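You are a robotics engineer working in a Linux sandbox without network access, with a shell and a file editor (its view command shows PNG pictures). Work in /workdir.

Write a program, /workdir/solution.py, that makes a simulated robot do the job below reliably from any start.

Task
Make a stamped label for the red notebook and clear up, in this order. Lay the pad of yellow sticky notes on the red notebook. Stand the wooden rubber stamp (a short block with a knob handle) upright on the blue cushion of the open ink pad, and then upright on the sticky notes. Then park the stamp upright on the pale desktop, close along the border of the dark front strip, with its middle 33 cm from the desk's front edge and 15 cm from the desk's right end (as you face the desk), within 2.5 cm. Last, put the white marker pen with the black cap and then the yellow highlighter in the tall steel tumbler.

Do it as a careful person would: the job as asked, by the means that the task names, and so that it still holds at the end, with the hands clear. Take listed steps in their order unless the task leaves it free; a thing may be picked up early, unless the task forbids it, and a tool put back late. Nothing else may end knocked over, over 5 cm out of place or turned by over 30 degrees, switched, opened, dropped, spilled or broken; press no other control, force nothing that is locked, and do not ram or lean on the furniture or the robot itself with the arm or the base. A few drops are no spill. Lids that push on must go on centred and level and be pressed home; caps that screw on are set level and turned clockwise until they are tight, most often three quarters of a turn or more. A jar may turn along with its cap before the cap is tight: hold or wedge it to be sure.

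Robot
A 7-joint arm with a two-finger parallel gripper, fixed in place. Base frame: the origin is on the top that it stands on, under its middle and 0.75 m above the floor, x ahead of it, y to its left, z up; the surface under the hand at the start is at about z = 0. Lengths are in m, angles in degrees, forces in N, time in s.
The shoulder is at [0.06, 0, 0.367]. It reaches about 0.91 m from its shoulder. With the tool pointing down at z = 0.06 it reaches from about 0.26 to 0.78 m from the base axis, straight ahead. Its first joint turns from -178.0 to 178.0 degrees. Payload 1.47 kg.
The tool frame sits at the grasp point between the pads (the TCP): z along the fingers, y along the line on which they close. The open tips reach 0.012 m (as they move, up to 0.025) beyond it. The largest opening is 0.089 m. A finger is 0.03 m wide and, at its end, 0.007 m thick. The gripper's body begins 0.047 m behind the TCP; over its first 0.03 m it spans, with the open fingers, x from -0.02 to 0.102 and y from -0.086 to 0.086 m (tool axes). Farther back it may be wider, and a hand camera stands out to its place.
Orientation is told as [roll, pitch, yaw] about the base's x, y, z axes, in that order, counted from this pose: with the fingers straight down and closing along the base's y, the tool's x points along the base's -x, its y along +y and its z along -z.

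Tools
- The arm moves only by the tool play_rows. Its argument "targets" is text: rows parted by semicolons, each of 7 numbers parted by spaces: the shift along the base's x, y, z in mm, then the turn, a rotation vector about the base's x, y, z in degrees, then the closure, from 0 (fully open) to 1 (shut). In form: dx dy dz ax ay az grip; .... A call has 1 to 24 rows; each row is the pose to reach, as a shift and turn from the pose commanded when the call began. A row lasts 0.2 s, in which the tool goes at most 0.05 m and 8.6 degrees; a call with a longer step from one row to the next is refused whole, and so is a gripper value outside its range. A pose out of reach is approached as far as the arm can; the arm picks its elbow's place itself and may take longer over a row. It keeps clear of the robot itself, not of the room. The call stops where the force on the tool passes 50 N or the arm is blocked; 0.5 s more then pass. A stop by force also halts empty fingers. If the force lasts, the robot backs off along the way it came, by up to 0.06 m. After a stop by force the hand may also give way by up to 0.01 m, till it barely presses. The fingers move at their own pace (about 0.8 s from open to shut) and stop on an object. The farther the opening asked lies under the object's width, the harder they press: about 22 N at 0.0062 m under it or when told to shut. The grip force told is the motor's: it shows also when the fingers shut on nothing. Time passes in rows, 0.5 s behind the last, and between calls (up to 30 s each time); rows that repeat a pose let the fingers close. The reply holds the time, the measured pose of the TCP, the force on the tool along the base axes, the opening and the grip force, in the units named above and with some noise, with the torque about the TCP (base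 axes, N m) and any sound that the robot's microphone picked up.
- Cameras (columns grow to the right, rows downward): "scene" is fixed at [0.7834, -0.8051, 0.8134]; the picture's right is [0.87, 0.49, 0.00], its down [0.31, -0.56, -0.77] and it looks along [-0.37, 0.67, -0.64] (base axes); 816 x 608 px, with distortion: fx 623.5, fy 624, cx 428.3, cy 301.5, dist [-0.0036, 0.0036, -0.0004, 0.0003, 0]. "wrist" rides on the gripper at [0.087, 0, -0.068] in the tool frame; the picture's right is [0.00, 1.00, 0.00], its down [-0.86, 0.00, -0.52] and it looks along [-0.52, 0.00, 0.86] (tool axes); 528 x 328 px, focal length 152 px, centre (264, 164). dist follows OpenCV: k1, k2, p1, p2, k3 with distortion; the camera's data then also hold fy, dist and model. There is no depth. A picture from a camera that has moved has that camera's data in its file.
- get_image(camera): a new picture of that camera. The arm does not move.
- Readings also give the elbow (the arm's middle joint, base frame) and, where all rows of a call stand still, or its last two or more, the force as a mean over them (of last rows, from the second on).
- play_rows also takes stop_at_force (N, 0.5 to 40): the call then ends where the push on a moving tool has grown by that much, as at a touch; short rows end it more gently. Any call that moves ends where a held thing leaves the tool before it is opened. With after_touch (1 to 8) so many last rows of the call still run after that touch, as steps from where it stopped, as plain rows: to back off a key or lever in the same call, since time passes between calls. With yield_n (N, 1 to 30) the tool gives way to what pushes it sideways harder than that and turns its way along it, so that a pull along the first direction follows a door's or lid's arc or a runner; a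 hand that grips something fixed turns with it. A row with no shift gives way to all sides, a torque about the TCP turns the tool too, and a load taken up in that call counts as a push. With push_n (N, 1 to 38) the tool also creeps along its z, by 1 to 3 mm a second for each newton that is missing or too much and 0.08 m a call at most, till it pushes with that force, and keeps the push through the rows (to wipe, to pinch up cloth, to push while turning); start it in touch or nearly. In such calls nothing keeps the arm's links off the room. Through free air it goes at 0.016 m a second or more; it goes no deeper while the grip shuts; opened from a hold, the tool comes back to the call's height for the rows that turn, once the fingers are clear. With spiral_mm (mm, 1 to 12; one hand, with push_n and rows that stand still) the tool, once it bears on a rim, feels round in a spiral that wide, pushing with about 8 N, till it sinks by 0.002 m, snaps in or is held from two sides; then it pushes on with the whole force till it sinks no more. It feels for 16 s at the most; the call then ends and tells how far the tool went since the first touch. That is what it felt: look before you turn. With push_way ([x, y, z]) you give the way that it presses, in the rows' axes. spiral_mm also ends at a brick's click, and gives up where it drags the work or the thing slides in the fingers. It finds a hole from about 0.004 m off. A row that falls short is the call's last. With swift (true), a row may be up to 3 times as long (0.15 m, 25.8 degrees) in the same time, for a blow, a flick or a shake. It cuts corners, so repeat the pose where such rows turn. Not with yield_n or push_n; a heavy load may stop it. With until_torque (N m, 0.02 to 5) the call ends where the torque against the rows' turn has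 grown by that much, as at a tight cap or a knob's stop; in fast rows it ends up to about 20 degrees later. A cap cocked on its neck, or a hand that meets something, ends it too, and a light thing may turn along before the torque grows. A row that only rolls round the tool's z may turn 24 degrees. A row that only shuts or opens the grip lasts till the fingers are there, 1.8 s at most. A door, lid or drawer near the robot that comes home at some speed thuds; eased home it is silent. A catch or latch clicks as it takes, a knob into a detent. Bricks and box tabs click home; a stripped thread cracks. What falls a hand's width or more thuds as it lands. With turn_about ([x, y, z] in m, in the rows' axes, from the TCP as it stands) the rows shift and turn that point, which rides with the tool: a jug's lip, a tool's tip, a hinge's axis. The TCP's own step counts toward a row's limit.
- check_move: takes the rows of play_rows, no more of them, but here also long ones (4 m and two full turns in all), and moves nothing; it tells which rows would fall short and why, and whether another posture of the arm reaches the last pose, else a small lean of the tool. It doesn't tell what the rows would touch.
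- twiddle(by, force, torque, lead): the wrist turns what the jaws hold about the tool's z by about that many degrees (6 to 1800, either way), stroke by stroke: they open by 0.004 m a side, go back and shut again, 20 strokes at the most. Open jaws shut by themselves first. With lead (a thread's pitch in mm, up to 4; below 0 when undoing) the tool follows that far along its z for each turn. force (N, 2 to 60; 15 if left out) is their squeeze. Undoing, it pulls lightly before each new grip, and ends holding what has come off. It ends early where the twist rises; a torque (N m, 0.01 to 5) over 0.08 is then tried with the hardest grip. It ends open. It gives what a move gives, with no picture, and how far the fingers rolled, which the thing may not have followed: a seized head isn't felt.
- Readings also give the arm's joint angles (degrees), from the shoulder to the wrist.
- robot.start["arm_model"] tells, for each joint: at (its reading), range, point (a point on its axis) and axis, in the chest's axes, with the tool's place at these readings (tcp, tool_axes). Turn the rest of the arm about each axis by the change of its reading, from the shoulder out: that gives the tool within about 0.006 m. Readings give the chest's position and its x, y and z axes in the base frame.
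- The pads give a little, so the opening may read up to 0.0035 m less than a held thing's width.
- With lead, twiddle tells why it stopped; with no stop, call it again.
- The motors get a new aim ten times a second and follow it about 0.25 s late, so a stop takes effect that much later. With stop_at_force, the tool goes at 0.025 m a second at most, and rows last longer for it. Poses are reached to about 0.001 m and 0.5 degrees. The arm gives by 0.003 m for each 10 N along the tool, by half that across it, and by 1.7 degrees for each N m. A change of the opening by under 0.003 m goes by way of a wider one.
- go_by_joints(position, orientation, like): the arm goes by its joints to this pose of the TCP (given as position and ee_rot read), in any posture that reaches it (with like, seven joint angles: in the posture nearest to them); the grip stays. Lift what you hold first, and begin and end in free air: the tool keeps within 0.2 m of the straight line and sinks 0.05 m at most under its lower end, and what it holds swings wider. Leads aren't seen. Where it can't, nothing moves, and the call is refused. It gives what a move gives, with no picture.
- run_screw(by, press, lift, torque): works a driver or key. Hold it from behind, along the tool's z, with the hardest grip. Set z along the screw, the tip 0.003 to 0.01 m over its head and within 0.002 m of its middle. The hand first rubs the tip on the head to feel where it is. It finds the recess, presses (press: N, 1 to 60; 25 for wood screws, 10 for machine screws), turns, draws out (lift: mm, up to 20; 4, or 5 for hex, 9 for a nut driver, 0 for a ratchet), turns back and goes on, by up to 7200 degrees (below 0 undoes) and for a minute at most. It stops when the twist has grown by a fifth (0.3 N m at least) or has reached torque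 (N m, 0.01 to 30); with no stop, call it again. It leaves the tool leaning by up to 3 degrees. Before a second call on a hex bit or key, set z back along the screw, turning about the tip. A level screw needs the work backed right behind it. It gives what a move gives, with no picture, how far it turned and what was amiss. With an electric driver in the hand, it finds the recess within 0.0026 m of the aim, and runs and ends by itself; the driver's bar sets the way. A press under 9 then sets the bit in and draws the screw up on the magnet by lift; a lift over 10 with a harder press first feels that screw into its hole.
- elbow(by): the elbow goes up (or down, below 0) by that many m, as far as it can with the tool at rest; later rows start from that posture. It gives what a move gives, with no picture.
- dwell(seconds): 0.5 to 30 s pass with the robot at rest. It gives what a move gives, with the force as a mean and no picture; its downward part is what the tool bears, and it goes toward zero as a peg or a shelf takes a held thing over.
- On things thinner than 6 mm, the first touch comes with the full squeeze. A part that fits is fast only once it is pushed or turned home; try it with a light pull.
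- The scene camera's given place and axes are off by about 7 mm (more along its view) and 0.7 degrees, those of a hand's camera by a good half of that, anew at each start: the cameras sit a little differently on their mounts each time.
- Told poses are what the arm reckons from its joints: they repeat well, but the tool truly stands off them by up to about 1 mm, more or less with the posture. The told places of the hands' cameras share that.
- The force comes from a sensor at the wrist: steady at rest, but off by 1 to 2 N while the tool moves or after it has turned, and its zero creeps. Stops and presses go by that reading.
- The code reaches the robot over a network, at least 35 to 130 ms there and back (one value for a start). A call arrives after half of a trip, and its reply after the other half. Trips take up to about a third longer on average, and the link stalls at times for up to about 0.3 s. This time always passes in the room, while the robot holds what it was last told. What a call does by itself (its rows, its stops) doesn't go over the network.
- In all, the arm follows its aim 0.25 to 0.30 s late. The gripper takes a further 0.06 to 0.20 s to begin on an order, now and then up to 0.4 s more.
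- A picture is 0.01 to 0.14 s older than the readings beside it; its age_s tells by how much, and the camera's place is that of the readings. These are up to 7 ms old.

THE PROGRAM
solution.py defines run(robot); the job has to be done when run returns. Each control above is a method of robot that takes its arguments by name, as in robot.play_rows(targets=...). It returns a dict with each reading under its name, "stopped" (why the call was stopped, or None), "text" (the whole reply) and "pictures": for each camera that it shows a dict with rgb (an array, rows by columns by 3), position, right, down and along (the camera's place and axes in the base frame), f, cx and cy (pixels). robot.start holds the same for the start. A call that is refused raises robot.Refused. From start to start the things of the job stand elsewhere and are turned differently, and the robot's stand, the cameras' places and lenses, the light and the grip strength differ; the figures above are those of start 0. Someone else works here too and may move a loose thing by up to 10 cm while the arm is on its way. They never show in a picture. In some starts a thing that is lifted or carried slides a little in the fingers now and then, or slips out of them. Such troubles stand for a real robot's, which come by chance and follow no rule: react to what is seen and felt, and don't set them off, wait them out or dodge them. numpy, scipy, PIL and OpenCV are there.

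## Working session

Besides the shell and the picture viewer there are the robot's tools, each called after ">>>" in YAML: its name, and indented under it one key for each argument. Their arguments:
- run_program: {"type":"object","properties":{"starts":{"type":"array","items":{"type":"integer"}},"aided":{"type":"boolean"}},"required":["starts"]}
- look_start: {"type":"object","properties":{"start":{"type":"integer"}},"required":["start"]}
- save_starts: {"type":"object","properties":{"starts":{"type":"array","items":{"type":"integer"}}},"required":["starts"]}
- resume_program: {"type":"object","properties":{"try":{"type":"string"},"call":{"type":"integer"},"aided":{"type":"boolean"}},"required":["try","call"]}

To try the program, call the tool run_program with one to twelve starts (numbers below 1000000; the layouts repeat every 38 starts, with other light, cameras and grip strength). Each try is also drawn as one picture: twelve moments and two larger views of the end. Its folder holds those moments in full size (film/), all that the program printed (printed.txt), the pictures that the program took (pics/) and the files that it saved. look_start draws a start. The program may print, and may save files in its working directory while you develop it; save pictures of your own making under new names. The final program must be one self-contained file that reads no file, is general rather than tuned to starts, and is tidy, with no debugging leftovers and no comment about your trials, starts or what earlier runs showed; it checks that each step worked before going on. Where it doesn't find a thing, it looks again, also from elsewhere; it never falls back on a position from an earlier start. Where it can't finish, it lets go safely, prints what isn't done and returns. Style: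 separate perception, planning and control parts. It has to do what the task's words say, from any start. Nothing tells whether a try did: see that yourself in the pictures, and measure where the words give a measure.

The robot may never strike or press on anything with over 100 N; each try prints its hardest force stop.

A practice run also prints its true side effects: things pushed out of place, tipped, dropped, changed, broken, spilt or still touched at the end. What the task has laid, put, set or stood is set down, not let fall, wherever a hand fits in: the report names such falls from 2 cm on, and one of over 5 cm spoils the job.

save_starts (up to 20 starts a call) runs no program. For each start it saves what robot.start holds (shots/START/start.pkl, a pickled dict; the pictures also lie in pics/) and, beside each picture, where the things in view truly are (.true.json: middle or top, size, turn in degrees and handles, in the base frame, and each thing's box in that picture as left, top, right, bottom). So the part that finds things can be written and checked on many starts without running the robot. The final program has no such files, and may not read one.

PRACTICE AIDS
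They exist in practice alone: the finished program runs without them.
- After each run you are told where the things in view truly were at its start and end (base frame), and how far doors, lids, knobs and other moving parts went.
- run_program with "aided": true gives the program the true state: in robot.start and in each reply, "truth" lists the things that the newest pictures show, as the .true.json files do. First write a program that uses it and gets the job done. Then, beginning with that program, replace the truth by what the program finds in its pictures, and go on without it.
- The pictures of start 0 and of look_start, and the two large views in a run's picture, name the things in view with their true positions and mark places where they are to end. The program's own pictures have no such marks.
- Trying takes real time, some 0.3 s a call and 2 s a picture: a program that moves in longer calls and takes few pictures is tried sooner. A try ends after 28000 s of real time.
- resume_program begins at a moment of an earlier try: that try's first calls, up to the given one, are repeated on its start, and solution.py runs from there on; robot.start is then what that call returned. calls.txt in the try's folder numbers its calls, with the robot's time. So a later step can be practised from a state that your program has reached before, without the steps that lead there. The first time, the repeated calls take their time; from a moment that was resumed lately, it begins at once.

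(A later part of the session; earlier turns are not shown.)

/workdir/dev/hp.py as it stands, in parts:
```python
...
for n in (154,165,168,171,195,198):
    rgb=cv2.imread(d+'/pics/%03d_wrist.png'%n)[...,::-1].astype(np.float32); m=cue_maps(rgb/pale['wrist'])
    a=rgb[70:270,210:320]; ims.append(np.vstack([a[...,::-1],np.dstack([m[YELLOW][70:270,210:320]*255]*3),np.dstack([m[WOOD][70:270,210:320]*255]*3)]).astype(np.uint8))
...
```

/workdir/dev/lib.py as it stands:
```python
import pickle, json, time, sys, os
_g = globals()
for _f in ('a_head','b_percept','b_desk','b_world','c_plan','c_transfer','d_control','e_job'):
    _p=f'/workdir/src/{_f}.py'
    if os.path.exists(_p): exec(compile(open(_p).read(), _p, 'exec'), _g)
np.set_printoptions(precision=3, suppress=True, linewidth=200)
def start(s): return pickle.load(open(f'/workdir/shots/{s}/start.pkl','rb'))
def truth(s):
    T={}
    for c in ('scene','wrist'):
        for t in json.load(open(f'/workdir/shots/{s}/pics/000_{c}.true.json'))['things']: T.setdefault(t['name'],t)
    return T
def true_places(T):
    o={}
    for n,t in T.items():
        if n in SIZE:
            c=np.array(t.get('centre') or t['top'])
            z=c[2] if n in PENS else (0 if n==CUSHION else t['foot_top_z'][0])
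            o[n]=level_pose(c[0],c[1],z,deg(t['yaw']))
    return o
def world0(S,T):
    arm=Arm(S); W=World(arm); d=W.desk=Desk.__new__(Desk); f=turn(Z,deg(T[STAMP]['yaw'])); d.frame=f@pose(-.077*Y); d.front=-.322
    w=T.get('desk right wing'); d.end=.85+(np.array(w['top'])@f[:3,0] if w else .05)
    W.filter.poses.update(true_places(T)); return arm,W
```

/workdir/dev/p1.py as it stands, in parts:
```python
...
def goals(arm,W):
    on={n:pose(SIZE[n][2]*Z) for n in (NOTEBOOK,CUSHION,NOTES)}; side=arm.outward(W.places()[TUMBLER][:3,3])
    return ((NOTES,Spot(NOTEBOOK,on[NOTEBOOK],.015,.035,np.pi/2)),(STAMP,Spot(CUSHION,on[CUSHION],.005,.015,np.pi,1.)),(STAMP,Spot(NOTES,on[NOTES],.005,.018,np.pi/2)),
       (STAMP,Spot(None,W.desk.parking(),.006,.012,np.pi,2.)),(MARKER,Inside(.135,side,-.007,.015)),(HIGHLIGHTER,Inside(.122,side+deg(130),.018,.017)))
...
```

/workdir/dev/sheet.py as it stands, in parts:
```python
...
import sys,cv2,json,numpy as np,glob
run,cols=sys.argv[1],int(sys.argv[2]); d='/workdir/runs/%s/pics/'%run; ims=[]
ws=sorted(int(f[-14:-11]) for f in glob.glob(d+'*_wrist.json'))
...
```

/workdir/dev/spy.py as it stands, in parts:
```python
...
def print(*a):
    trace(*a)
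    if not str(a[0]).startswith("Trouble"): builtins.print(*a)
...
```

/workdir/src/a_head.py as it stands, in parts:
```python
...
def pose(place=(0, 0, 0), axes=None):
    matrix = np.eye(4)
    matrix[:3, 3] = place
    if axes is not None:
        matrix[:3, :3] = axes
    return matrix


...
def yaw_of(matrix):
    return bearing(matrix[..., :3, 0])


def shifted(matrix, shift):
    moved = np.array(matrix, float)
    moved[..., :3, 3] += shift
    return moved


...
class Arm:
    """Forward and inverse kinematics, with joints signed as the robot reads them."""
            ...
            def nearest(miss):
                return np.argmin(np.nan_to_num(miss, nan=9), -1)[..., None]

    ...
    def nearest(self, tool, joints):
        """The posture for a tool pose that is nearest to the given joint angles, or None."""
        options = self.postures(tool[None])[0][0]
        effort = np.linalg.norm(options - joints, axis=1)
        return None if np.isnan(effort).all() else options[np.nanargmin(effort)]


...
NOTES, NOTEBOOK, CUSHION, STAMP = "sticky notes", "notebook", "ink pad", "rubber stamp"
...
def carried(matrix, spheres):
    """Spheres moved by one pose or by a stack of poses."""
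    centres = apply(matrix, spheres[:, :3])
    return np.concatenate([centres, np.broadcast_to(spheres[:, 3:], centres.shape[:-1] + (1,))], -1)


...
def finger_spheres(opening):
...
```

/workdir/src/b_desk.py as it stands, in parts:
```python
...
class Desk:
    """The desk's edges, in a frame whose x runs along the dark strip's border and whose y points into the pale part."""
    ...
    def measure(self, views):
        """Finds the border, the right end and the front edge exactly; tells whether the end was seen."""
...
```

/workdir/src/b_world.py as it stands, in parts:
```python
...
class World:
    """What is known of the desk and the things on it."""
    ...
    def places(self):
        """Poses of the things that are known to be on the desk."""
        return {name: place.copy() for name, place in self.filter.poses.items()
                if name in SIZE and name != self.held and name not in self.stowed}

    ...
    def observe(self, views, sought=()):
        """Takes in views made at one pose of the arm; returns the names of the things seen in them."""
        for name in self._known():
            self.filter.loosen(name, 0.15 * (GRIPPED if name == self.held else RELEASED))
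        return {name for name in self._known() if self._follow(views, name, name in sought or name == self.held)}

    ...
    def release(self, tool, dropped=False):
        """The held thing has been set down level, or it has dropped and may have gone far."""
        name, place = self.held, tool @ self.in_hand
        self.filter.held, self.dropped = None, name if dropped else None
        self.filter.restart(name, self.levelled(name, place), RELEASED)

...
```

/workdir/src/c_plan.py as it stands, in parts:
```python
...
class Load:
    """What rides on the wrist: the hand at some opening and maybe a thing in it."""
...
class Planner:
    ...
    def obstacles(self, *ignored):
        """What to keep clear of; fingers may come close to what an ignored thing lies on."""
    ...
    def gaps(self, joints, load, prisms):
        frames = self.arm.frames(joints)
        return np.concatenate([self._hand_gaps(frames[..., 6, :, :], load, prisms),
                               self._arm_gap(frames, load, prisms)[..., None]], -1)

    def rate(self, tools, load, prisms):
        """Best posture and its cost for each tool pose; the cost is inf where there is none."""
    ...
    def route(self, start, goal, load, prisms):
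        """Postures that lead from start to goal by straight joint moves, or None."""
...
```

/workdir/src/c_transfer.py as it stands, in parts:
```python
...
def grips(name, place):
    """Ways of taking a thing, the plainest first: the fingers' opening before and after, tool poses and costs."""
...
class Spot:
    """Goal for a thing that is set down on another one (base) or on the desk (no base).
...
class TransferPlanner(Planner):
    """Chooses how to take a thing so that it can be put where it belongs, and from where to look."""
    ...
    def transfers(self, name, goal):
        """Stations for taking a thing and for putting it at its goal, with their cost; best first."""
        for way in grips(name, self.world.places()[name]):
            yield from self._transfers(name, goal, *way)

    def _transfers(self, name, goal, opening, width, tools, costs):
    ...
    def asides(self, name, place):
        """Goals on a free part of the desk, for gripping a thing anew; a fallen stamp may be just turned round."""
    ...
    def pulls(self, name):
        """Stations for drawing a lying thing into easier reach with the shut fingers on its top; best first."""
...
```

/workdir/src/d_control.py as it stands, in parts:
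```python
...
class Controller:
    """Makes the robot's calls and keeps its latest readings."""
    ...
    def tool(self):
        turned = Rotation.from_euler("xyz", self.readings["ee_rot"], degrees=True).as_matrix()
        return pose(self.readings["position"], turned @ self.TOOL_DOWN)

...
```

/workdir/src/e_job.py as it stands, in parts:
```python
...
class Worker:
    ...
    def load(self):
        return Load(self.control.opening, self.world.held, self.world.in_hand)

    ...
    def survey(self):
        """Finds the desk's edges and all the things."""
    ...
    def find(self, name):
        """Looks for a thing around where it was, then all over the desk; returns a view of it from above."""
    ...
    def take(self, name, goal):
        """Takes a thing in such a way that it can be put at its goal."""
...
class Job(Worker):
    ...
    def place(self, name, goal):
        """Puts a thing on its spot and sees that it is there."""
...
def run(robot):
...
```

View /tmp/ex.jpg

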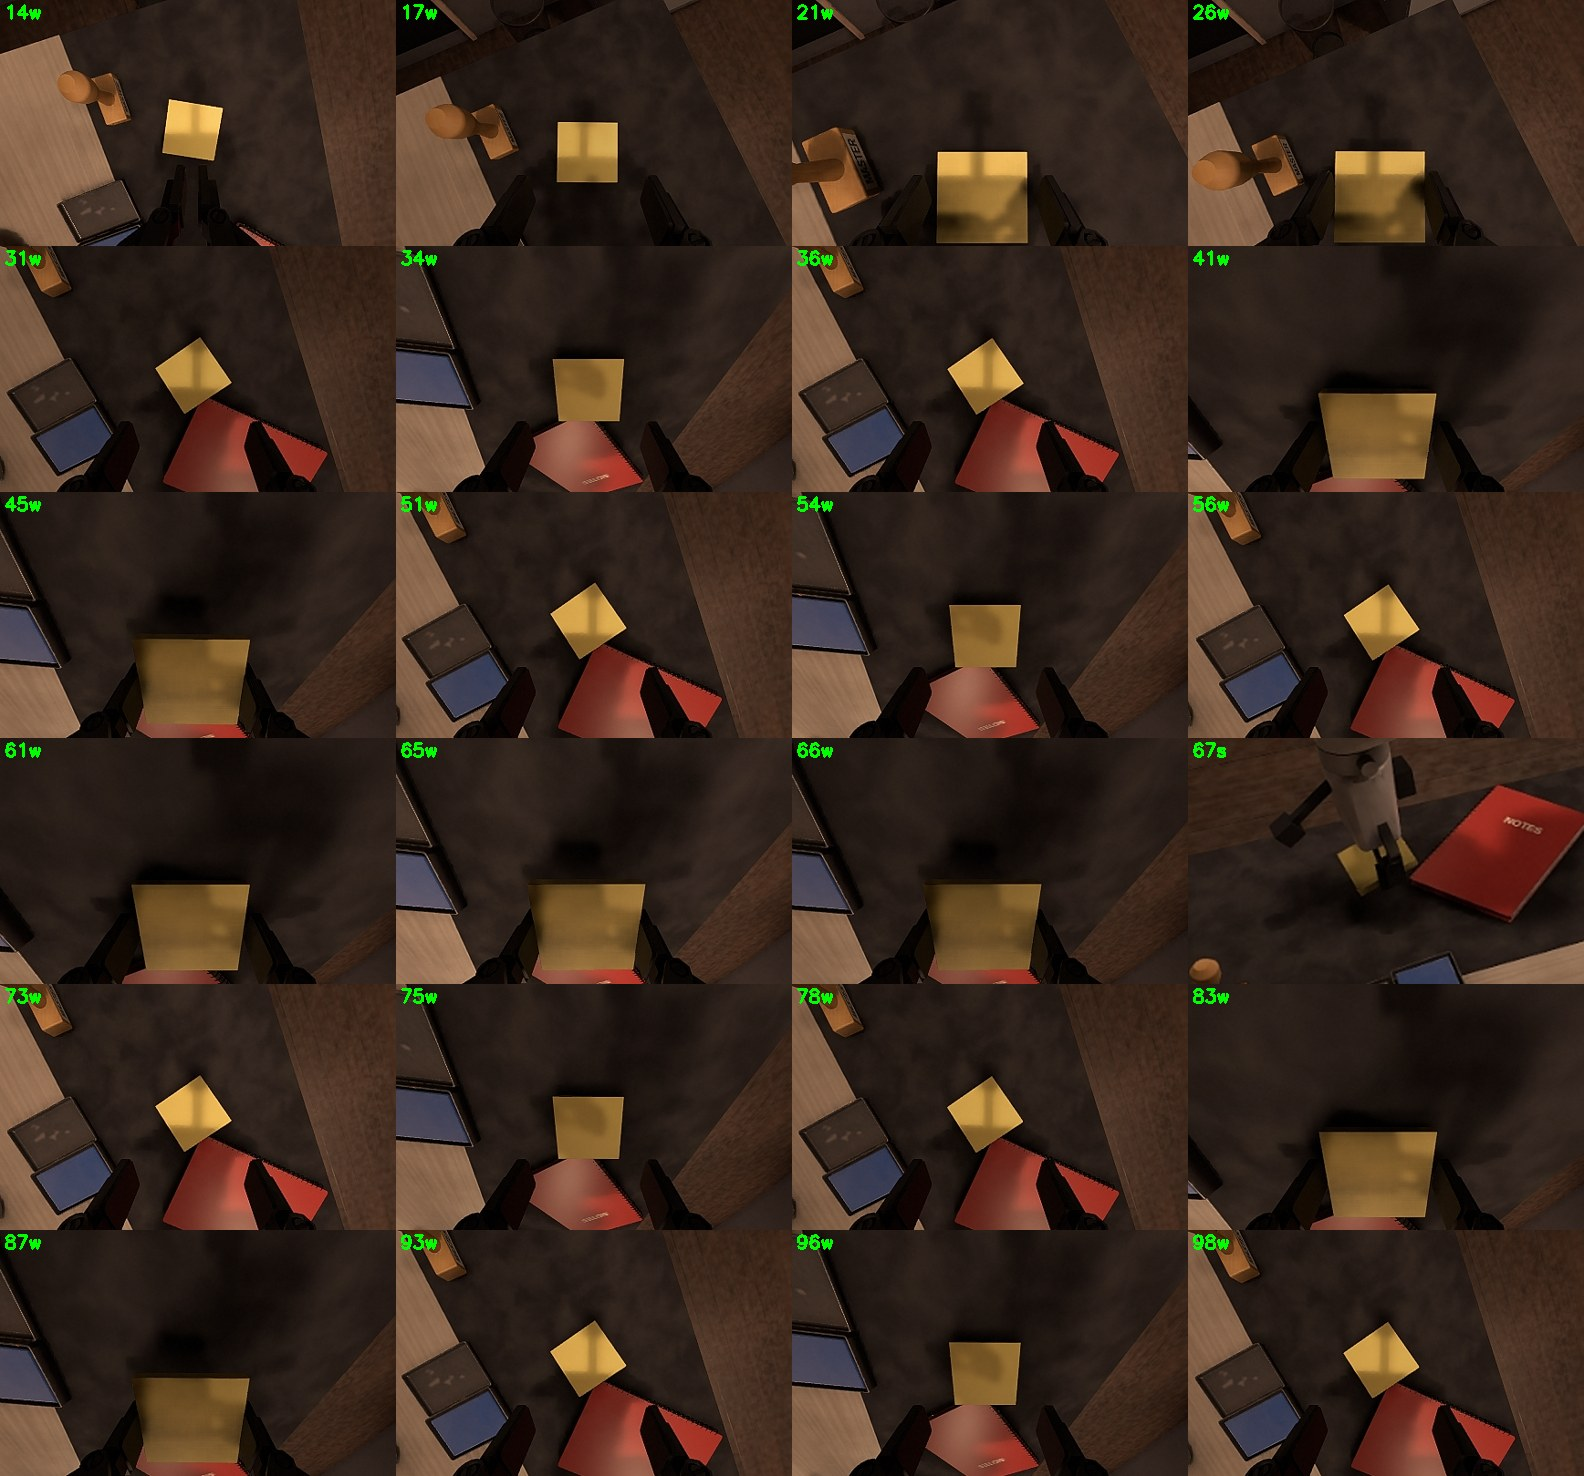

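```bash
cd /workdir; sed -n 28,88p src/c_plan.py; sed -n 101,258p src/c_plan.py; sed -n 340,370p src/b_world.py; grep -n "def gripped" -A22 src/*.py
```

```text
    joints: np.ndarray
    entry: np.ndarray
    entry_joints: np.ndarray
    exit: np.ndarray

    def following(self, before, after, turning):
        """The station after the thing that it was planned for has proved to lie a little elsewhere."""
        spin = turn(Z, turning * Rotation.from_matrix(after[:3, :3] @ before[:3, :3].T).as_rotvec()[2])
        motion = pose(after[:3, 3]) @ spin @ pose(-before[:3, 3])
        return replace(self, tool=motion @ self.tool, entry=motion @ self.entry, exit=motion @ self.exit)


def thing_prisms(name, place):
    """The obstacles that a thing makes."""
    length, width, height = SIZE[name]
    top = place[2, 3] + height
    if name == TUMBLER:
        return [Prism(place, (0, 0), width / 2, 0, top, TUMBLER_BORE)]
    if name == CUSHION:
        return [Prism(place, CASE_HALF, 0, 0, top + 0.002),
                Prism(place @ pose(LID_OFFSET * Y), CASE_HALF, 0, 0, place[2, 3] + LID_RIM)]
    if name == NOTEBOOK:
        return [Prism(place, (length / 2 + 0.002, width / 2), 0, 0, top + 0.002)]
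    spheres = carried(place, thing_spheres(name))
    frame = turn(Z, yaw_of(place))
    local = spheres[:, :3] @ frame[:3, :3]
    low, high = (local - spheres[:, 3:]).min(0), (local + spheres[:, 3:]).max(0)
    return [Prism(frame @ pose((low + high) / 2), tuple((high - low)[:2] / 2), 0, 0, high[2])]


def least_gap(spheres, prisms):
    gaps = [(prism.distance(spheres[..., :3]) - spheres[..., 3]).min(-1) for prism in prisms]
    return np.min(gaps, 0)


def shortfall(value, wanted):
    """Cost that is 0 from the wanted value on and 1 at zero."""
    return np.clip(1 - value / wanted, 0, None) ** 2


def cheapest(costs, count):
    """Indices of the lowest finite costs."""
    return np.argsort(costs)[:min(count, np.isfinite(costs).sum())]


class Planner:
    """Rates poses and finds paths among the things that the world model knows.

    Gaps are told in four columns: to the desktop, from the hand to obstacles,
    from the held thing to obstacles, and from the arm to obstacles or itself.
    """

    LEAST_GAPS = np.array([-0.001, 0.002, 0.001, 0.004])
    TRAVEL_GAPS = np.array([0.03, 0.02, 0.02, 0.015])
    SWIVELS = deg([0, -30, 30])
    JOINT_WEIGHTS = np.array([1.0, 1.5, 0.7, 1.0, 0.4, 0.6, 0.25])

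    def __init__(self, arm, world):
        self.arm, self.world = arm, world
        self.random = np.random.default_rng(0)

                prisms += thing_prisms(name, shifted(place, -sinks.get(name, 0) * Z))
        return prisms

    def _hand_gaps(self, tools, load, prisms):
        hand = carried(tools, hand_spheres(load.opening))
        floor = (hand[..., 2] - hand[..., 3]).min(-1)
        held_gap = np.ones_like(floor)
        if load.name:
            held = carried(tools, load.held_spheres())
            floor = np.minimum(floor, (held[..., 2] - held[..., 3]).min(-1))
            held_gap = least_gap(held, prisms)
        return np.stack([floor, least_gap(hand, prisms), held_gap], -1)

    def _arm_gap(self, frames, load, prisms):
        links = [carried(frames[..., k, :, :], spheres) for k, spheres in enumerate(LINK_SPHERES)]
        hand = hand_spheres(load.opening)
        hand = hand[hand[:, 3] > 0.01]
        if load.name:
            hand = np.vstack([hand, load.held_spheres()])
        hand = carried(frames[..., 6, :, :], hand)
        moving = np.concatenate(links[1:], -2)
        return np.min([
            least_gap(moving, prisms), (moving[..., 2] - moving[..., 3]).min(-1),
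            mutual_gap(np.concatenate(links[:3], -2), np.concatenate(links[4:] + [hand], -2)),
            mutual_gap(np.concatenate(links[3:5], -2), hand) + 0.005], 0)

    def gaps(self, joints, load, prisms):
        frames = self.arm.frames(joints)
        return np.concatenate([self._hand_gaps(frames[..., 6, :, :], load, prisms),
                               self._arm_gap(frames, load, prisms)[..., None]], -1)

    def rate(self, tools, load, prisms):
        """Best posture and its cost for each tool pose; the cost is inf where there is none."""
        joints, costs = np.full((len(tools), 7), np.nan), np.full(len(tools), np.inf)
        hand = self._hand_gaps(tools, load, prisms)
        free = np.flatnonzero((hand >= self.LEAST_GAPS[:3]).all(1))
        if not len(free):
            return joints, costs
        options, swivels = self.arm.postures(tools[free], self.SWIVELS)
        valid = ~np.isnan(options[..., 0]) & (np.abs(swivels) < deg(70))
        angles = options[valid]
        gap = self._arm_gap(self.arm.frames(angles), load, prisms)
        cost = np.full(valid.shape, np.inf)
        cost[valid] = np.where(gap < self.LEAST_GAPS[3], np.inf, (
            3 * shortfall(gap, 0.05) + 3 * shortfall(self.arm.leeway(angles), deg(25))
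            + 3 * shortfall(self.arm.bend(angles), deg(30)) + swivels[valid] ** 2
            + 2 * np.clip(np.abs(angles[:, 4]) - deg(80), 0, None)))
        joints[free] = options[np.arange(len(free)), cost.argmin(1)]
        costs[free] = cost.min(1) + 2 * shortfall(hand[free, 1:], 0.02).sum(1)
        return joints, costs

    def _keeps_clear(self, path, load, prisms, margins):
        """Whether a path keeps its margins; near its ends, the ends' own gaps are allowed."""
        gaps = self.gaps(path, load, prisms)
        places = self.arm.tool(path)[:, :3, 3]
        needed = np.broadcast_to(margins, gaps.shape)
        for end in (0, -1):
            away = np.linalg.norm(places - places[end], axis=1)[:, None]
            needed = np.minimum(needed, np.minimum(gaps[end] - 0.002, 0.8 * gaps[end]) + 0.08 * away)
        return bool((gaps >= needed).all())

    def line(self, joints, shift, load, prisms):
        """The posture after a straight shift of the tool, or None if that is barred."""
        start, path = self.arm.tool(joints), [joints]
        for part in np.linspace(0, 1, int(np.linalg.norm(shift) / 0.015) + 2)[1:]:
            step = self.arm.nearest(shifted(start, part * shift), path[-1])
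            if step is None or np.abs(step - path[-1]).max() > deg(30) or self.arm.leeway(step) < deg(2):
                return None
            path.append(step)
        clear = ((self.gaps(path[-1], load, prisms) >= self.LEAST_GAPS).all()
                 and self._keeps_clear(np.array(path), load, prisms, self.LEAST_GAPS + 0.001))
        return path[-1] if clear else None

    def way_out(self, joints, shifts, load, prisms):
        """The first of some shifts that leads into the open, else the most open one, with its end posture; or None."""
        best, most_room = None, -np.inf
        for shift in shifts:
            end = self.line(joints, shift, load, prisms)
            room = -np.inf if end is None else self.gaps(end, load, prisms)[1:].min()
            if room > self.TRAVEL_GAPS[1:].min():
                return shift, end
            if room > most_room + 0.003:
                best, most_room = (shift, end), room
        return best

    def _leg_is_free(self, start, end, load, prisms):
        path = np.linspace(start, end, int(np.abs((end - start) * self.JOINT_WEIGHTS).max() / deg(1.2)) + 3)
        if load.name:
            inside = self.world.desk.inset(self.arm.tool(path)[:, :3, 3])
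            if inside.min() < min(0.06, inside[0], inside[-1]) - 0.02:
                return False
        return self._keeps_clear(path, load, prisms, self.TRAVEL_GAPS)

    def _detours(self, start, goal):
        """Postures above both ends and on the way between them."""
        postures = []
        for joints in (start, goal, (start + goal) / 2):
            tool = self.arm.tool(joints)
            out = heading(self.arm.outward(tool[:3, 3]))
            reach = (tool[:3, 3] - self.arm.shoulder) @ out
            for rise, draw in itertools.product((0.05, 0.12, 0.22), (0, 0.5)):
                postures.append(self.arm.nearest(shifted(tool, rise * Z + draw * (0.5 - reach) * out), joints))
            for height in (0.3, 0.45):
                place = (self.arm.shoulder + 0.45 * out) * (1, 1, 0) + height * Z
                ready = self.arm.postures(tool_pose(place, bearing(out))[None], np.zeros(1))[0][0, 0]
                postures.append(np.append(ready[:6], joints[6]))
        return [p for p in postures if p is not None and not np.isnan(p).any()]

    def _escape(self, joints, load, prisms):
        """Postures, each a short step from the last, that lead from a tight place into the open."""
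        postures = []
        for _ in range(10):
            steps = joints + self.random.normal(0, deg(3), (120, 7)) / np.sqrt(self.JOINT_WEIGHTS)
            room = np.column_stack([self.gaps(steps, load, prisms) / self.TRAVEL_GAPS, self.arm.leeway(steps) / deg(3)])
            best = np.log(np.clip(room, 1e-6, (8, 3, 3, 3, 3))).sum(1).argmax()
            joints = steps[best]
            postures.append(joints)
            if room[best, :3].min() > 3:
                break
        return postures

    def route(self, start, goal, load, prisms):
        """Postures that lead from start to goal by straight joint moves, or None."""
        if self._leg_is_free(start, goal, load, prisms):
            return [goal]
        nodes, tested = [start, goal], {(0, 1): False}
        extra = self._detours(start, goal)
        needed = np.minimum(self.TRAVEL_GAPS, 0.7 * self.gaps(np.array(nodes), load, prisms).min(0))
        for _ in range(3):
            nodes += [p for p in extra if self.arm.leeway(p) > deg(2) and (self.gaps(p, load, prisms) >= needed).all()]
            chain = self._shortest_chain(np.array(nodes), tested, load, prisms)
            if chain:
                return chain
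            picks = self.random.integers(len(nodes), size=(20, 2))
            extra = [*(np.array(nodes)[picks].mean(1) + self.random.normal(0, deg(14), (20, 7))),
                     *self._escape(start, load, prisms), *self._escape(goal, load, prisms)]
        return None

    def _shortest_chain(self, nodes, tested, load, prisms):
        """Lazy roadmap search from node 0 to node 1: legs are tested only when they are used."""
        lengths = np.linalg.norm((nodes[:, None] - nodes) * self.JOINT_WEIGHTS, axis=-1) + 0.25
        while True:
            for (a, b), free in tested.items():
                if not free:
                    lengths[a, b] = lengths[b, a] = np.inf
            total, before = dijkstra(lengths, indices=0, return_predecessors=True)
            if np.isinf(total[1]):
                return None
            chain = [1]
            while chain[0] != 0:
                chain.insert(0, before[chain[0]])
            for leg in (tuple(sorted(pair)) for pair in zip(chain, chain[1:])):
                if leg not in tested:
                    tested[leg] = self._leg_is_free(nodes[leg[0]], nodes[leg[1]], load, prisms)
                if not tested[leg]:
                    break
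            else:
                return list(nodes[chain[1:]])
    def release(self, tool, dropped=False):
        """The held thing has been set down level, or it has dropped and may have gone far."""
        name, place = self.held, tool @ self.in_hand
        self.filter.held, self.dropped = None, name if dropped else None
        self.filter.restart(name, self.levelled(name, place), RELEASED)

    def lies_on_rim(self, view, name):
        """Tells whether a pen is seen lying across the tumbler's rim, and notes its pose if so."""
        rim = self.filter.poses[TUMBLER][:3, 3] + SIZE[TUMBLER][2] * Z
        places = sweep(view, name, resting_poses(name)[0], rim + disc(SIZE[TUMBLER][0] / 2, 0.004))
        matches = [self._fit([view], name, place) for place in places]
        match = max(matches, key=self._appeal, default=Match(name, rim, []))
        if match.merit > 0.2:
            self._adopt([view], name, match.place)
        return match.merit > 0.2

    def tumbler_inside(self, view):
        """A map of the log colours seen in the tumbler's mouth."""
        pixels = view.project(self.filter.poses[TUMBLER][:3, 3] + SIZE[TUMBLER][2] * Z + MOUTH_GRID).astype(np.float32)
        return np.log(cv2.remap(cv2.GaussianBlur(view.rgb, (0, 0), 0.8), pixels, None, cv2.INTER_LINEAR) + 15)


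def inside_change(before, after):
    """How much the middle of the tumbler's mouth has changed, beyond exposure, small shifts and grain."""
    def excess(one, other):
        low, high = ndimage.minimum_filter(other, (5, 5, 1)), ndimage.maximum_filter(other, (5, 5, 1))
        return np.maximum(one - high, low - one).max(-1)

    middle = np.linalg.norm(MOUTH_GRID, axis=-1) < 0.7 * TUMBLER_BORE
    after = after - np.median((after - before)[middle])
    return np.maximum(np.maximum(excess(after, before), excess(before, after))[middle] - 0.12, 0).mean()
src/a_head.py:315:def gripped(name, place, tool, width):
src/a_head.py-316-    """A thing's pose in the tool's frame once the fingers have drawn it to their middle, and where they touch it."""
src/a_head.py-317-    in_hand, contact = np.linalg.inv(tool) @ place, (fingertip(width) - 0.008) * Z
src/a_head.py-318-    middle = np.zeros(3)
src/a_head.py-319-    if name == STAMP:
src/a_head.py-320-        knob, middle = apply(in_hand, KNOB_HEIGHT * Z[None])[0], BLOCK_HEIGHT / 2 * Z
src/a_head.py-321-        if np.linalg.norm(knob - contact) < 0.025:
src/a_head.py-322-            return shifted(in_hand, -knob[1] * Y), knob * (1, 0, 1)
src/a_head.py-323-    axis = in_hand[:3, 0 if name in PENS else np.abs(in_hand[1, :3]).argmax()]
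src/a_head.py-324-    spin = Rotation.align_vectors(axis * ((1, 0, 1) if name in PENS else (0, 1, 0)), axis)[0].as_matrix()
src/a_head.py-325-    in_hand = pose(contact, spin) @ pose(-contact) @ in_hand
src/a_head.py-326-    return shifted(in_hand, -apply(in_hand, middle[None])[0, 1] * Y), contact
src/a_head.py-327-
src/a_head.py-328-
src/a_head.py-329-@dataclass
src/a_head.py-330-class Prism:
src/a_head.py-331-    """Upright obstacle: a rectangle grown by a radius, between two heights, maybe bored out."""
src/a_head.py-332-    frame: np.ndarray
src/a_head.py-333-    half: tuple
src/a_head.py-334-    radius: float
src/a_head.py-335-    bottom: float
src/a_head.py-336-    top: float
src/a_head.py-337-    bore: float = 0.0
```

```bash
cd /workdir/dev; export OMP_NUM_THREADS=1 OPENBLAS_NUM_THREADS=1; cat > rp.py <<'E'
"""Replay of an unaided run's pictures."""
from lib import *
import glob
class Replay:
    def __init__(r,run):
        r.d='/workdir/runs/%s/pics/'%run; s=int(run.split('start')[-1]); r.S=S=start(s%38); r.arm=Arm(S); r.W=World(r.arm); r.P=TransferPlanner(r.arm,r.W)
        class R: start=S
        c=Controller(R,r.arm); p=S['pictures']['wrist']; r.mount=np.linalg.inv(r.cam(p))@c.tool; r.q=c.joints; r.opening=.089
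        r.names=sorted(f.split('/')[-1][:-5] for f in glob.glob(r.d+'*.json') if 'true' not in f)
        V=[r.view('0w'),r.view('0s')]; r.opening=.01; V+=[r.view(n[:3]+n[4]) for n in r.names[2:8]]
        r.W.desk=Desk.find(V); r.W.survey(V); r.W.desk.measure([v for v in V if v.source=='wrist'])
    def cam(r,p): return pose(p['position'],Rotation.from_matrix(np.column_stack([p['right'],p['down'],p['along']])).as_matrix())
    def view(r,a):
        src={'w':'wrist','s':'scene'}[a[-1]]; f=r.d+'%03d_%s'%(int(a[:-1]),src); p=json.load(open(f+'.json')); p['rgb']=cv2.imread(f+'.png')[...,::-1]
        if src=='wrist':
            r.tool=r.cam(p)@r.mount; q,c=r.P.rate(r.tool[None],Load(.01),[]); q2=r.arm.nearest(r.tool,r.q if np.isnan(q[0]).any() else q[0]); r.q=r.q if q2 is None else q2
        return r.W.view(src,p,r.q,r.tool,r.opening)
    def look(r,ids,*sought,show=None):
        seen=r.W.observe([r.view(a) for a in ids.split()],sought); n=show or r.W.held or sought[0]; p=r.W.filter.place(n,r.tool)
        print(ids,n in seen,p[:3,3],'yaw %.0f'%np.degrees(yaw_of(p)),'z axis',p[:3,2],'tool',r.tool[:3,3]); return seen
E
cat > rp1.py <<'E'
from rp import *
r=Replay('049_start242'); W,P=r.W,r.P
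r.look('14w',NOTES); r.opening=.089; r.look('17w',NOTES); r.look('21w',NOTES); W.take(NOTES,r.tool,.076); r.opening=.076; r.look('26w'); W.release(r.tool,dropped=True); r.opening=.089
goal=Spot(NOTEBOOK, pose(.013*Z), slack=0.015, tolerance=0.04, period=np.pi / 2)
for a,b in (('31w 34w 36w 41w','45w'),('51w 54w 56w 61w','65w')):
    for k in a.split(): r.look(k,NOTES)
    W.take(NOTES,r.tool,.076); r.opening=.076; r.look(b); L=Load(.076,NOTES,W.in_hand)
    f=carried(np.linalg.inv(L.in_hand), finger_spheres(L.opening)); print('fingers below',(f[:,2]-f[:,3]).min())
    puts=list(itertools.islice(P.puts(L,goal,r.q),4)); print(len(puts),[bool(P.route(r.q,p.entry_joints,L,P.obstacles())) for p in puts],P.gaps(r.q,L,P.obstacles()),P.TRAVEL_GAPS)
    W.release(shifted(r.tool,-.045*Z)); r.opening=.089
E
python3 rp1.py
```

```text
Traceback (most recent call last):
  File "/workdir/dev/rp1.py", line 2, in <module>
    r=Replay('049_start242'); W,P=r.W,r.P
  File "/workdir/dev/rp.py", line 10, in __init__
    V=[r.view('0w'),r.view('0s')]; r.opening=.01; V+=[r.view(n[:3]+n[4]) for n in r.names[2:8]]
       ~~~~~~^^^^^^
  File "/workdir/dev/rp.py", line 16, in view
    r.tool=r.cam(p)@r.mount; q,c=r.P.rate(r.tool[None],Load(.01),[]); q2=r.arm.nearest(r.tool,r.q if np.isnan(q[0]).any() else q[0]); r.q=r.q if q2 is None else q2
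                                 ~~~~~~~~^^^^^^^^^^^^^^^^^^^^^^^^^^^
  File "/workdir/src/c_plan.py", line 135, in rate
    hand = self._hand_gaps(tools, load, prisms)
  File "/workdir/src/c_plan.py", line 112, in _hand_gaps
    return np.stack([floor, least_gap(hand, prisms), held_gap], -1)
                            ~~~~~~~~~^^^^^^^^^^^^^^
  File "/workdir/src/c_plan.py", line 60, in least_gap
    return np.min(gaps, 0)
           ~~~~~~^^^^^^^^^
ValueError: zero-size array to reduction operation minimum which has no identity
```

```bash
cd /workdir/dev; export OMP_NUM_THREADS=1 OPENBLAS_NUM_THREADS=1; sed -i 's/Load(.01),\[\])/Load(.01),STAND)/' rp.py; python3 rp1.py
```

```text
14w True [ 0.77  -0.215  0.   ] yaw -25 z axis [-0.002 -0.     1.   ] tool [ 0.72  -0.202  0.113]
17w True [ 0.77  -0.215  0.   ] yaw -25 z axis [-0.002 -0.     1.   ] tool [ 0.737 -0.201  0.082]
21w True [ 0.77  -0.215  0.   ] yaw -25 z axis [-0.001 -0.     1.   ] tool [ 0.772 -0.216  0.024]
26w True [ 0.77  -0.216  0.045] yaw -26 z axis [-0.006  0.005  1.   ] tool [ 0.772 -0.217  0.069]
31w True [ 0.641 -0.241  0.   ] yaw 11 z axis [0. 0. 1.] tool [ 0.592 -0.222  0.112]
34w True [ 0.641 -0.242  0.   ] yaw 6 z axis [0. 0. 1.] tool [ 0.64  -0.242  0.089]
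36w True [ 0.641 -0.241  0.   ] yaw 11 z axis [ 0. -0.  1.] tool [ 0.593 -0.222  0.112]
41w False [ 0.641 -0.241  0.   ] yaw 11 z axis [ 0. -0.  1.] tool [ 0.64  -0.242  0.019]
45w True [ 0.638 -0.243  0.052] yaw 11 z axis [0.176 0.052 0.983] tool [ 0.64  -0.242  0.064]
fingers below -0.007008091107264965
0 [] [0.045 0.046 0.045 0.092] [0.03  0.02  0.02  0.015]
51w True [ 0.64  -0.241  0.   ] yaw 11 z axis [0. 0. 1.] tool [ 0.592 -0.223  0.112]
54w True [ 0.639 -0.242  0.   ] yaw 8 z axis [0. 0. 1.] tool [ 0.64  -0.242  0.089]
56w True [ 0.64  -0.241  0.   ] yaw 11 z axis [0.001 0.    1.   ] tool [ 0.593 -0.223  0.113]
61w True [ 0.637 -0.243  0.   ] yaw 11 z axis [0. 0. 1.] tool [ 0.64  -0.242  0.019]
65w True [ 0.638 -0.242  0.052] yaw 11 z axis [0.183 0.03  0.983] tool [ 0.64  -0.242  0.065]
fingers below -0.005694008059972812
0 [] [0.045 0.046 0.045 0.092] [0.03  0.02  0.02  0.015]
```

```bash
cd /workdir/dev; grep -n "def thing_spheres" -A18 ../src/a_head.py; p(){ ls ../runs/$1/pics/*.png | xargs -n1 basename | paste -sd' ' | sed 's/_wrist.png/w/g; s/_scene.png/s/g'; }; p 049_start265 | cut -c180-; sed -n '122,190p' ../runs/049_start265/calls.txt | awk '{print $1":"substr($4,1,2)"@"$2}' | paste -sd' ' | sed 's/:pl/r/g; s/:ge/i/g; s/:go/G/g'; python3 sheet.py 049_start265 4 $(p 049_start265 | tr ' ' '\n' | awk '$1+0>=152 && $1+0<=223' | sed 's/^0*//' | head -20)
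```

```text
301:def thing_spheres(name):
302-    """Spheres that fill a thing which can be carried."""
303-    length, width, height = SIZE[name]
304-    if name in PENS:
305-        end = (length - width) / 2
306-        return beads([(-end, 0, 0), (end, 0, 0)], width / 2, 0.015)
307-    radius = min(height, BLOCK_HEIGHT) / 2
308-    spheres = [(x * (length / 2 - radius / 2), y * (width / 2 - radius / 2), radius, radius)
309-               for x in (-1, 0, 1) for y in (-1, 1)]
310-    if name == STAMP:
311-        spheres += [(0, 0, 0.04, 0.011), (0, 0, KNOB_HEIGHT, KNOB_RADIUS)]
312-    return np.array(spheres)
313-
314-
315-def gripped(name, place, tool, width):
316-    """A thing's pose in the tool's frame once the fingers have drawn it to their middle, and where they touch it."""
317-    in_hand, contact = np.linalg.inv(tool) @ place, (fingertip(width) - 0.008) * Z
318-    middle = np.zeros(3)
319-    if name == STAMP:
 120w 122w 126w 129w 134w 137w 138s 142w 151w 153w 156w 159w 163w 167w 170w 171s 173w 174s 177w 178s 185w 188w 191w 194w 199w 203w 205w 208w 211w 214w 218w 222w 223s 227w 230w 231s 235w 239w 242w 244w
122r@203.3 123r@204.8 124r@206.1 125G@207.4 126G@208.8 127G@209.8 128G@211.5 129i@211.6 130G@212.7 131i@212.7 132G@216.7 133i@216.8 134r@218.6 135G@225.0 136i@225.1 137r@226.2 138r@229.6 139i@229.7 140r@231.5 141r@232.3 142r@234.1 143i@234.2 144G@237.2 145G@239.7 146i@239.7 147i@239.8 148:dw@241.9 149i@241.9 150i@242.0 151G@245.3 152G@248.2 153i@248.2 154i@248.3 155:dw@250.2 156r@253.6 157r@254.8 158r@256.0 159r@257.4 160G@261.2 161i@261.2 162G@265.0 163i@265.1 164G@270.0 165G@273.2 166i@273.2 167r@274.3 168r@277.7 169i@277.8 170r@279.5 171r@280.3 172r@281.5 173i@281.6 174G@283.9 175r@285.1 176G@287.7 177i@287.7 178G@291.2 179i@291.3 180G@297.9 181i@298.1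 182G@300.9 183G@302.5 184i@302.5 185r@303.6 186r@307.0 187i@307.1 188r@308.8 189r@309.6 190r@310.8
```

View /tmp/ex.jpg

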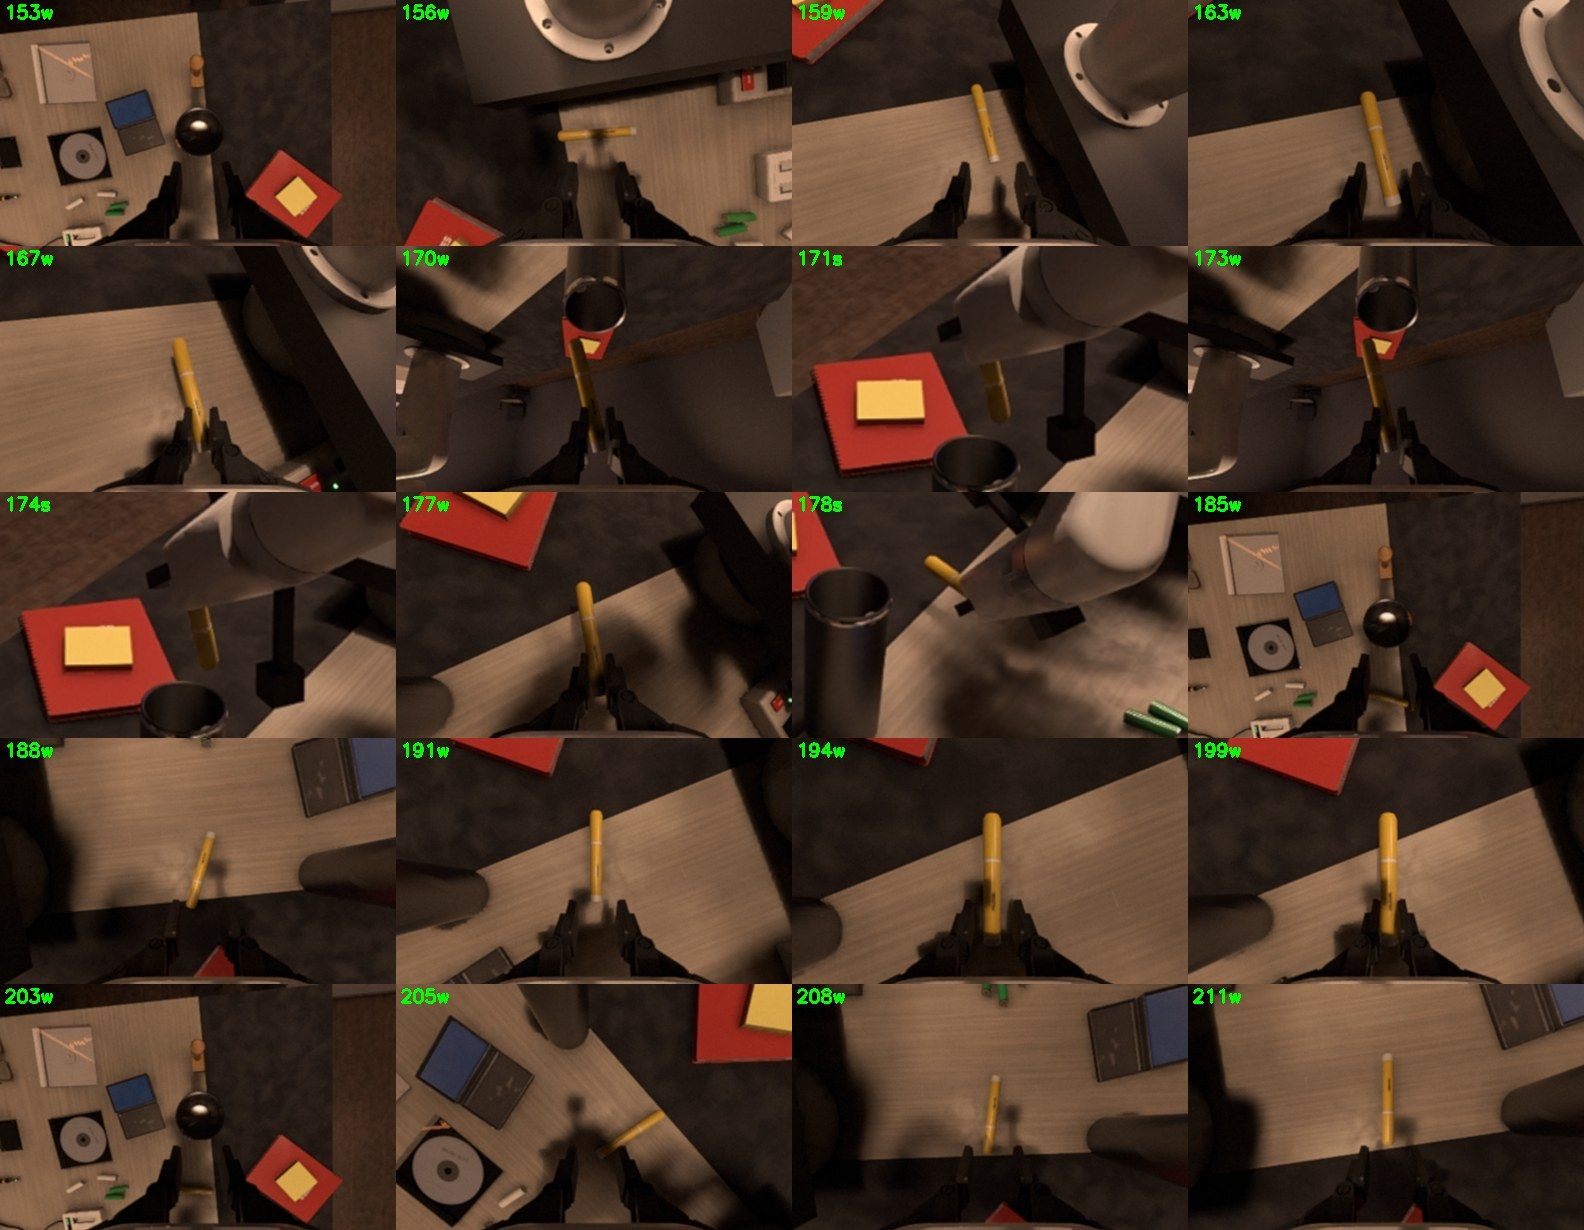

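```bash
cd /workdir/dev; export OMP_NUM_THREADS=1 OPENBLAS_NUM_THREADS=1; for s in 37 113 151 189; do ls -d ../runs/*_start$s 2>/dev/null | while read d; do echo $d $(cat $d/printed.txt); done; done; grep -n "def goals" -A8 p1.py; grep -n "def desc" -A4 p1.py; cat > sk.py <<'E'
from lib import *
from p1 import goals,desc
from multiprocessing import Pool
def info(p,pl):
    ih=np.linalg.inv(p.tool)@pl; ax=ih[:3,0]
    return 'open%.0f skew%.0f tilt%.0f inset%.0f'%(1000*p.entry_opening,np.degrees(np.arcsin(abs(ax[1]))),np.degrees(np.arcsin(abs(ax[2]))),1000*(.064-abs((np.linalg.inv(ih)@[0,0,.016,1])[0])))
def one(s):
    S=start(s); T=truth(s); arm,W=world0(S,T); P=TransferPlanner(arm,W); G=goals(arm,W); out=[]
    for n,g in G[4:6]:
        if n not in W.places(): out.append('?'); continue
        pl=W.places()[n]; t=next(P.transfers(n,g),None)
        if not t or t[0].entry_opening>.04:
            out.append('%d %s first: %s'%(s,n,t and info(t[0],pl)))
            for nm,goal in (('goal',g),('aside',P.asides(n,pl)[0])):
                for way in grips(n,pl):
                    ts=list(itertools.islice(P._transfers(n,goal,*way),40)); out.append('   %s %.0f: %s'%(nm,way[0]*1000,sorted({info(t[0],pl)[7:] for t in ts})[:9]))
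            out.append('   pulls %s'%any(P.pulls(n)))
    return out
if __name__=='__main__':
    with Pool(2) as p:
        for o in p.map(one,list(map(int,sys.argv[1:])) or range(38),1):
            for l in o: print(l)
E
time python3 sk.py
```

```text
../runs/014_start37 Trouble: the marker pen slipped out of the fingers. Trouble: the highlighter couldn't be taken. Trouble: the highlighter couldn't be taken. Trouble: the highlighter couldn't be taken. Trouble: the highlighter couldn't be taken. Trouble: the highlighter couldn't be taken. Trouble: the highlighter couldn't be taken. Not done: put the highlighter in the tumbler.
../runs/015_start37 MOVED marker pen [ 0.558 -0.045 0.072] 103.0 -> [ 0.556 -0.057 0.072] 30.0 MOVED marker pen [ 0.556 -0.057 0.072] 30.0 -> [ 0.56 -0.055 0.072] -132.0
../runs/026_start113
../runs/031_start151
../runs/039_start189 Trouble: can't see the highlighter in the fingers.
4:def goals(arm,W):
5-    on={n:pose(SIZE[n][2]*Z) for n in (NOTEBOOK,CUSHION,NOTES)}; side=arm.outward(W.places()[TUMBLER][:3,3])
6-    return ((NOTES,Spot(NOTEBOOK,on[NOTEBOOK],.015,.035,np.pi/2)),(STAMP,Spot(CUSHION,on[CUSHION],.005,.015,np.pi,1.)),(STAMP,Spot(NOTES,on[NOTES],.005,.018,np.pi/2)),
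7-       (STAMP,Spot(None,W.desk.parking(),.006,.012,np.pi,2.)),(MARKER,Inside(.135,side,-.007,.015)),(HIGHLIGHTER,Inside(.122,side+deg(130),.018,.017)))
8-if __name__=='__main__':
9-  for s in map(int,sys.argv[1:]) if len(sys.argv)>1 else range(38):
10-    S=start(s); T=truth(s); arm,W=world0(S,T); P=TransferPlanner(arm,W); out=[]; t0=time.time(); q=deg(S['joint angles']); p=W.filter.poses
11-    for name,g in goals(arm,W):
12-        r=None
2:def desc(st):
3-    z=st.tool[:3,2]; return 't%2.0f'%np.degrees(np.arccos(min(1,-z[2])))+('f' if st.tool[2,0]<-.05 else ' ')
4-def goals(arm,W):
5-    on={n:pose(SIZE[n][2]*Z) for n in (NOTEBOOK,CUSHION,NOTES)}; side=arm.outward(W.places()[TUMBLER][:3,3])
6-    return ((NOTES,Spot(NOTEBOOK,on[NOTEBOOK],.015,.035,np.pi/2)),(STAMP,Spot(CUSHION,on[CUSHION],.005,.015,np.pi,1.)),(STAMP,Spot(NOTES,on[NOTES],.005,.018,np.pi/2)),
22 marker pen first: open42 skew14 tilt41 inset13
   goal 36: []
   goal 42: ['skew14 tilt41 inset13']
   goal 50: ['skew27 tilt34 inset14', 'skew27 tilt34 inset19', 'skew27 tilt44 inset11', 'skew27 tilt44 inset16', 'skew27 tilt56 inset6', 'skew28 tilt33 inset14', 'skew28 tilt33 inset19', 'skew28 tilt52 inset12', 'skew28 tilt52 inset7']
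   goal 60: ['skew39 tilt40 inset10', 'skew39 tilt40 inset15']
   aside 36: []
   aside 42: ['skew14 tilt41 inset13']
   aside 50: ['skew27 tilt34 inset14', 'skew27 tilt34 inset19', 'skew27 tilt44 inset11', 'skew27 tilt44 inset16', 'skew27 tilt56 inset6', 'skew28 tilt33 inset14', 'skew28 tilt33 inset19', 'skew28 tilt52 inset12', 'skew28 tilt52 inset7']
   aside 60: ['skew39 tilt40 inset10', 'skew39 tilt40 inset15']
   pulls True
37 highlighter first: open42 skew14 tilt41 inset25
   goal 36: []
   goal 42: ['skew14 tilt26 inset24', 'skew14 tilt26 inset29', 'skew14 tilt34 inset22', 'skew14 tilt34 inset27', 'skew14 tilt34 inset50', 'skew14 tilt41 inset20', 'skew14 tilt41 inset25', 'skew14 tilt41 inset48', 'skew14 tilt50 inset17']
   goal 50: ['skew27 tilt21 inset29', 'skew27 tilt28 inset27', 'skew27 tilt28 inset50', 'skew27 tilt34 inset25', 'skew27 tilt34 inset48', 'skew27 tilt42 inset23', 'skew27 tilt42 inset46', 'skew27 tilt48 inset21', 'skew27 tilt48 inset44']
   goal 60: ['skew39 tilt27 inset25', 'skew39 tilt33 inset23', 'skew39 tilt38 inset21', 'skew39 tilt45 inset19', 'skew40 tilt23 inset27', 'skew40 tilt28 inset20', 'skew40 tilt28 inset25', 'skew40 tilt28 inset48', 'skew40 tilt33 inset18']
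   aside 36: []
   aside 42: ['skew14 tilt26 inset24', 'skew14 tilt26 inset29', 'skew14 tilt34 inset22', 'skew14 tilt34 inset27', 'skew14 tilt34 inset50', 'skew14 tilt41 inset20', 'skew14 tilt41 inset25', 'skew14 tilt41 inset48', 'skew14 tilt50 inset17']
   aside 50: ['skew27 tilt21 inset29', 'skew27 tilt21 inset52', 'skew27 tilt28 inset27', 'skew27 tilt28 inset50', 'skew27 tilt34 inset25', 'skew27 tilt34 inset48', 'skew27 tilt42 inset23', 'skew27 tilt42 inset46', 'skew27 tilt48 inset44']
   aside 60: ['skew39 tilt16 inset29', 'skew39 tilt21 inset27', 'skew39 tilt21 inset50', 'skew39 tilt27 inset25', 'skew39 tilt27 inset48', 'skew39 tilt33 inset23', 'skew39 tilt33 inset46', 'skew40 tilt23 inset27', 'skew40 tilt28 inset20']
   pulls True
real	0m59.632s
user	1m36.526s
sys	0m0.936s
```

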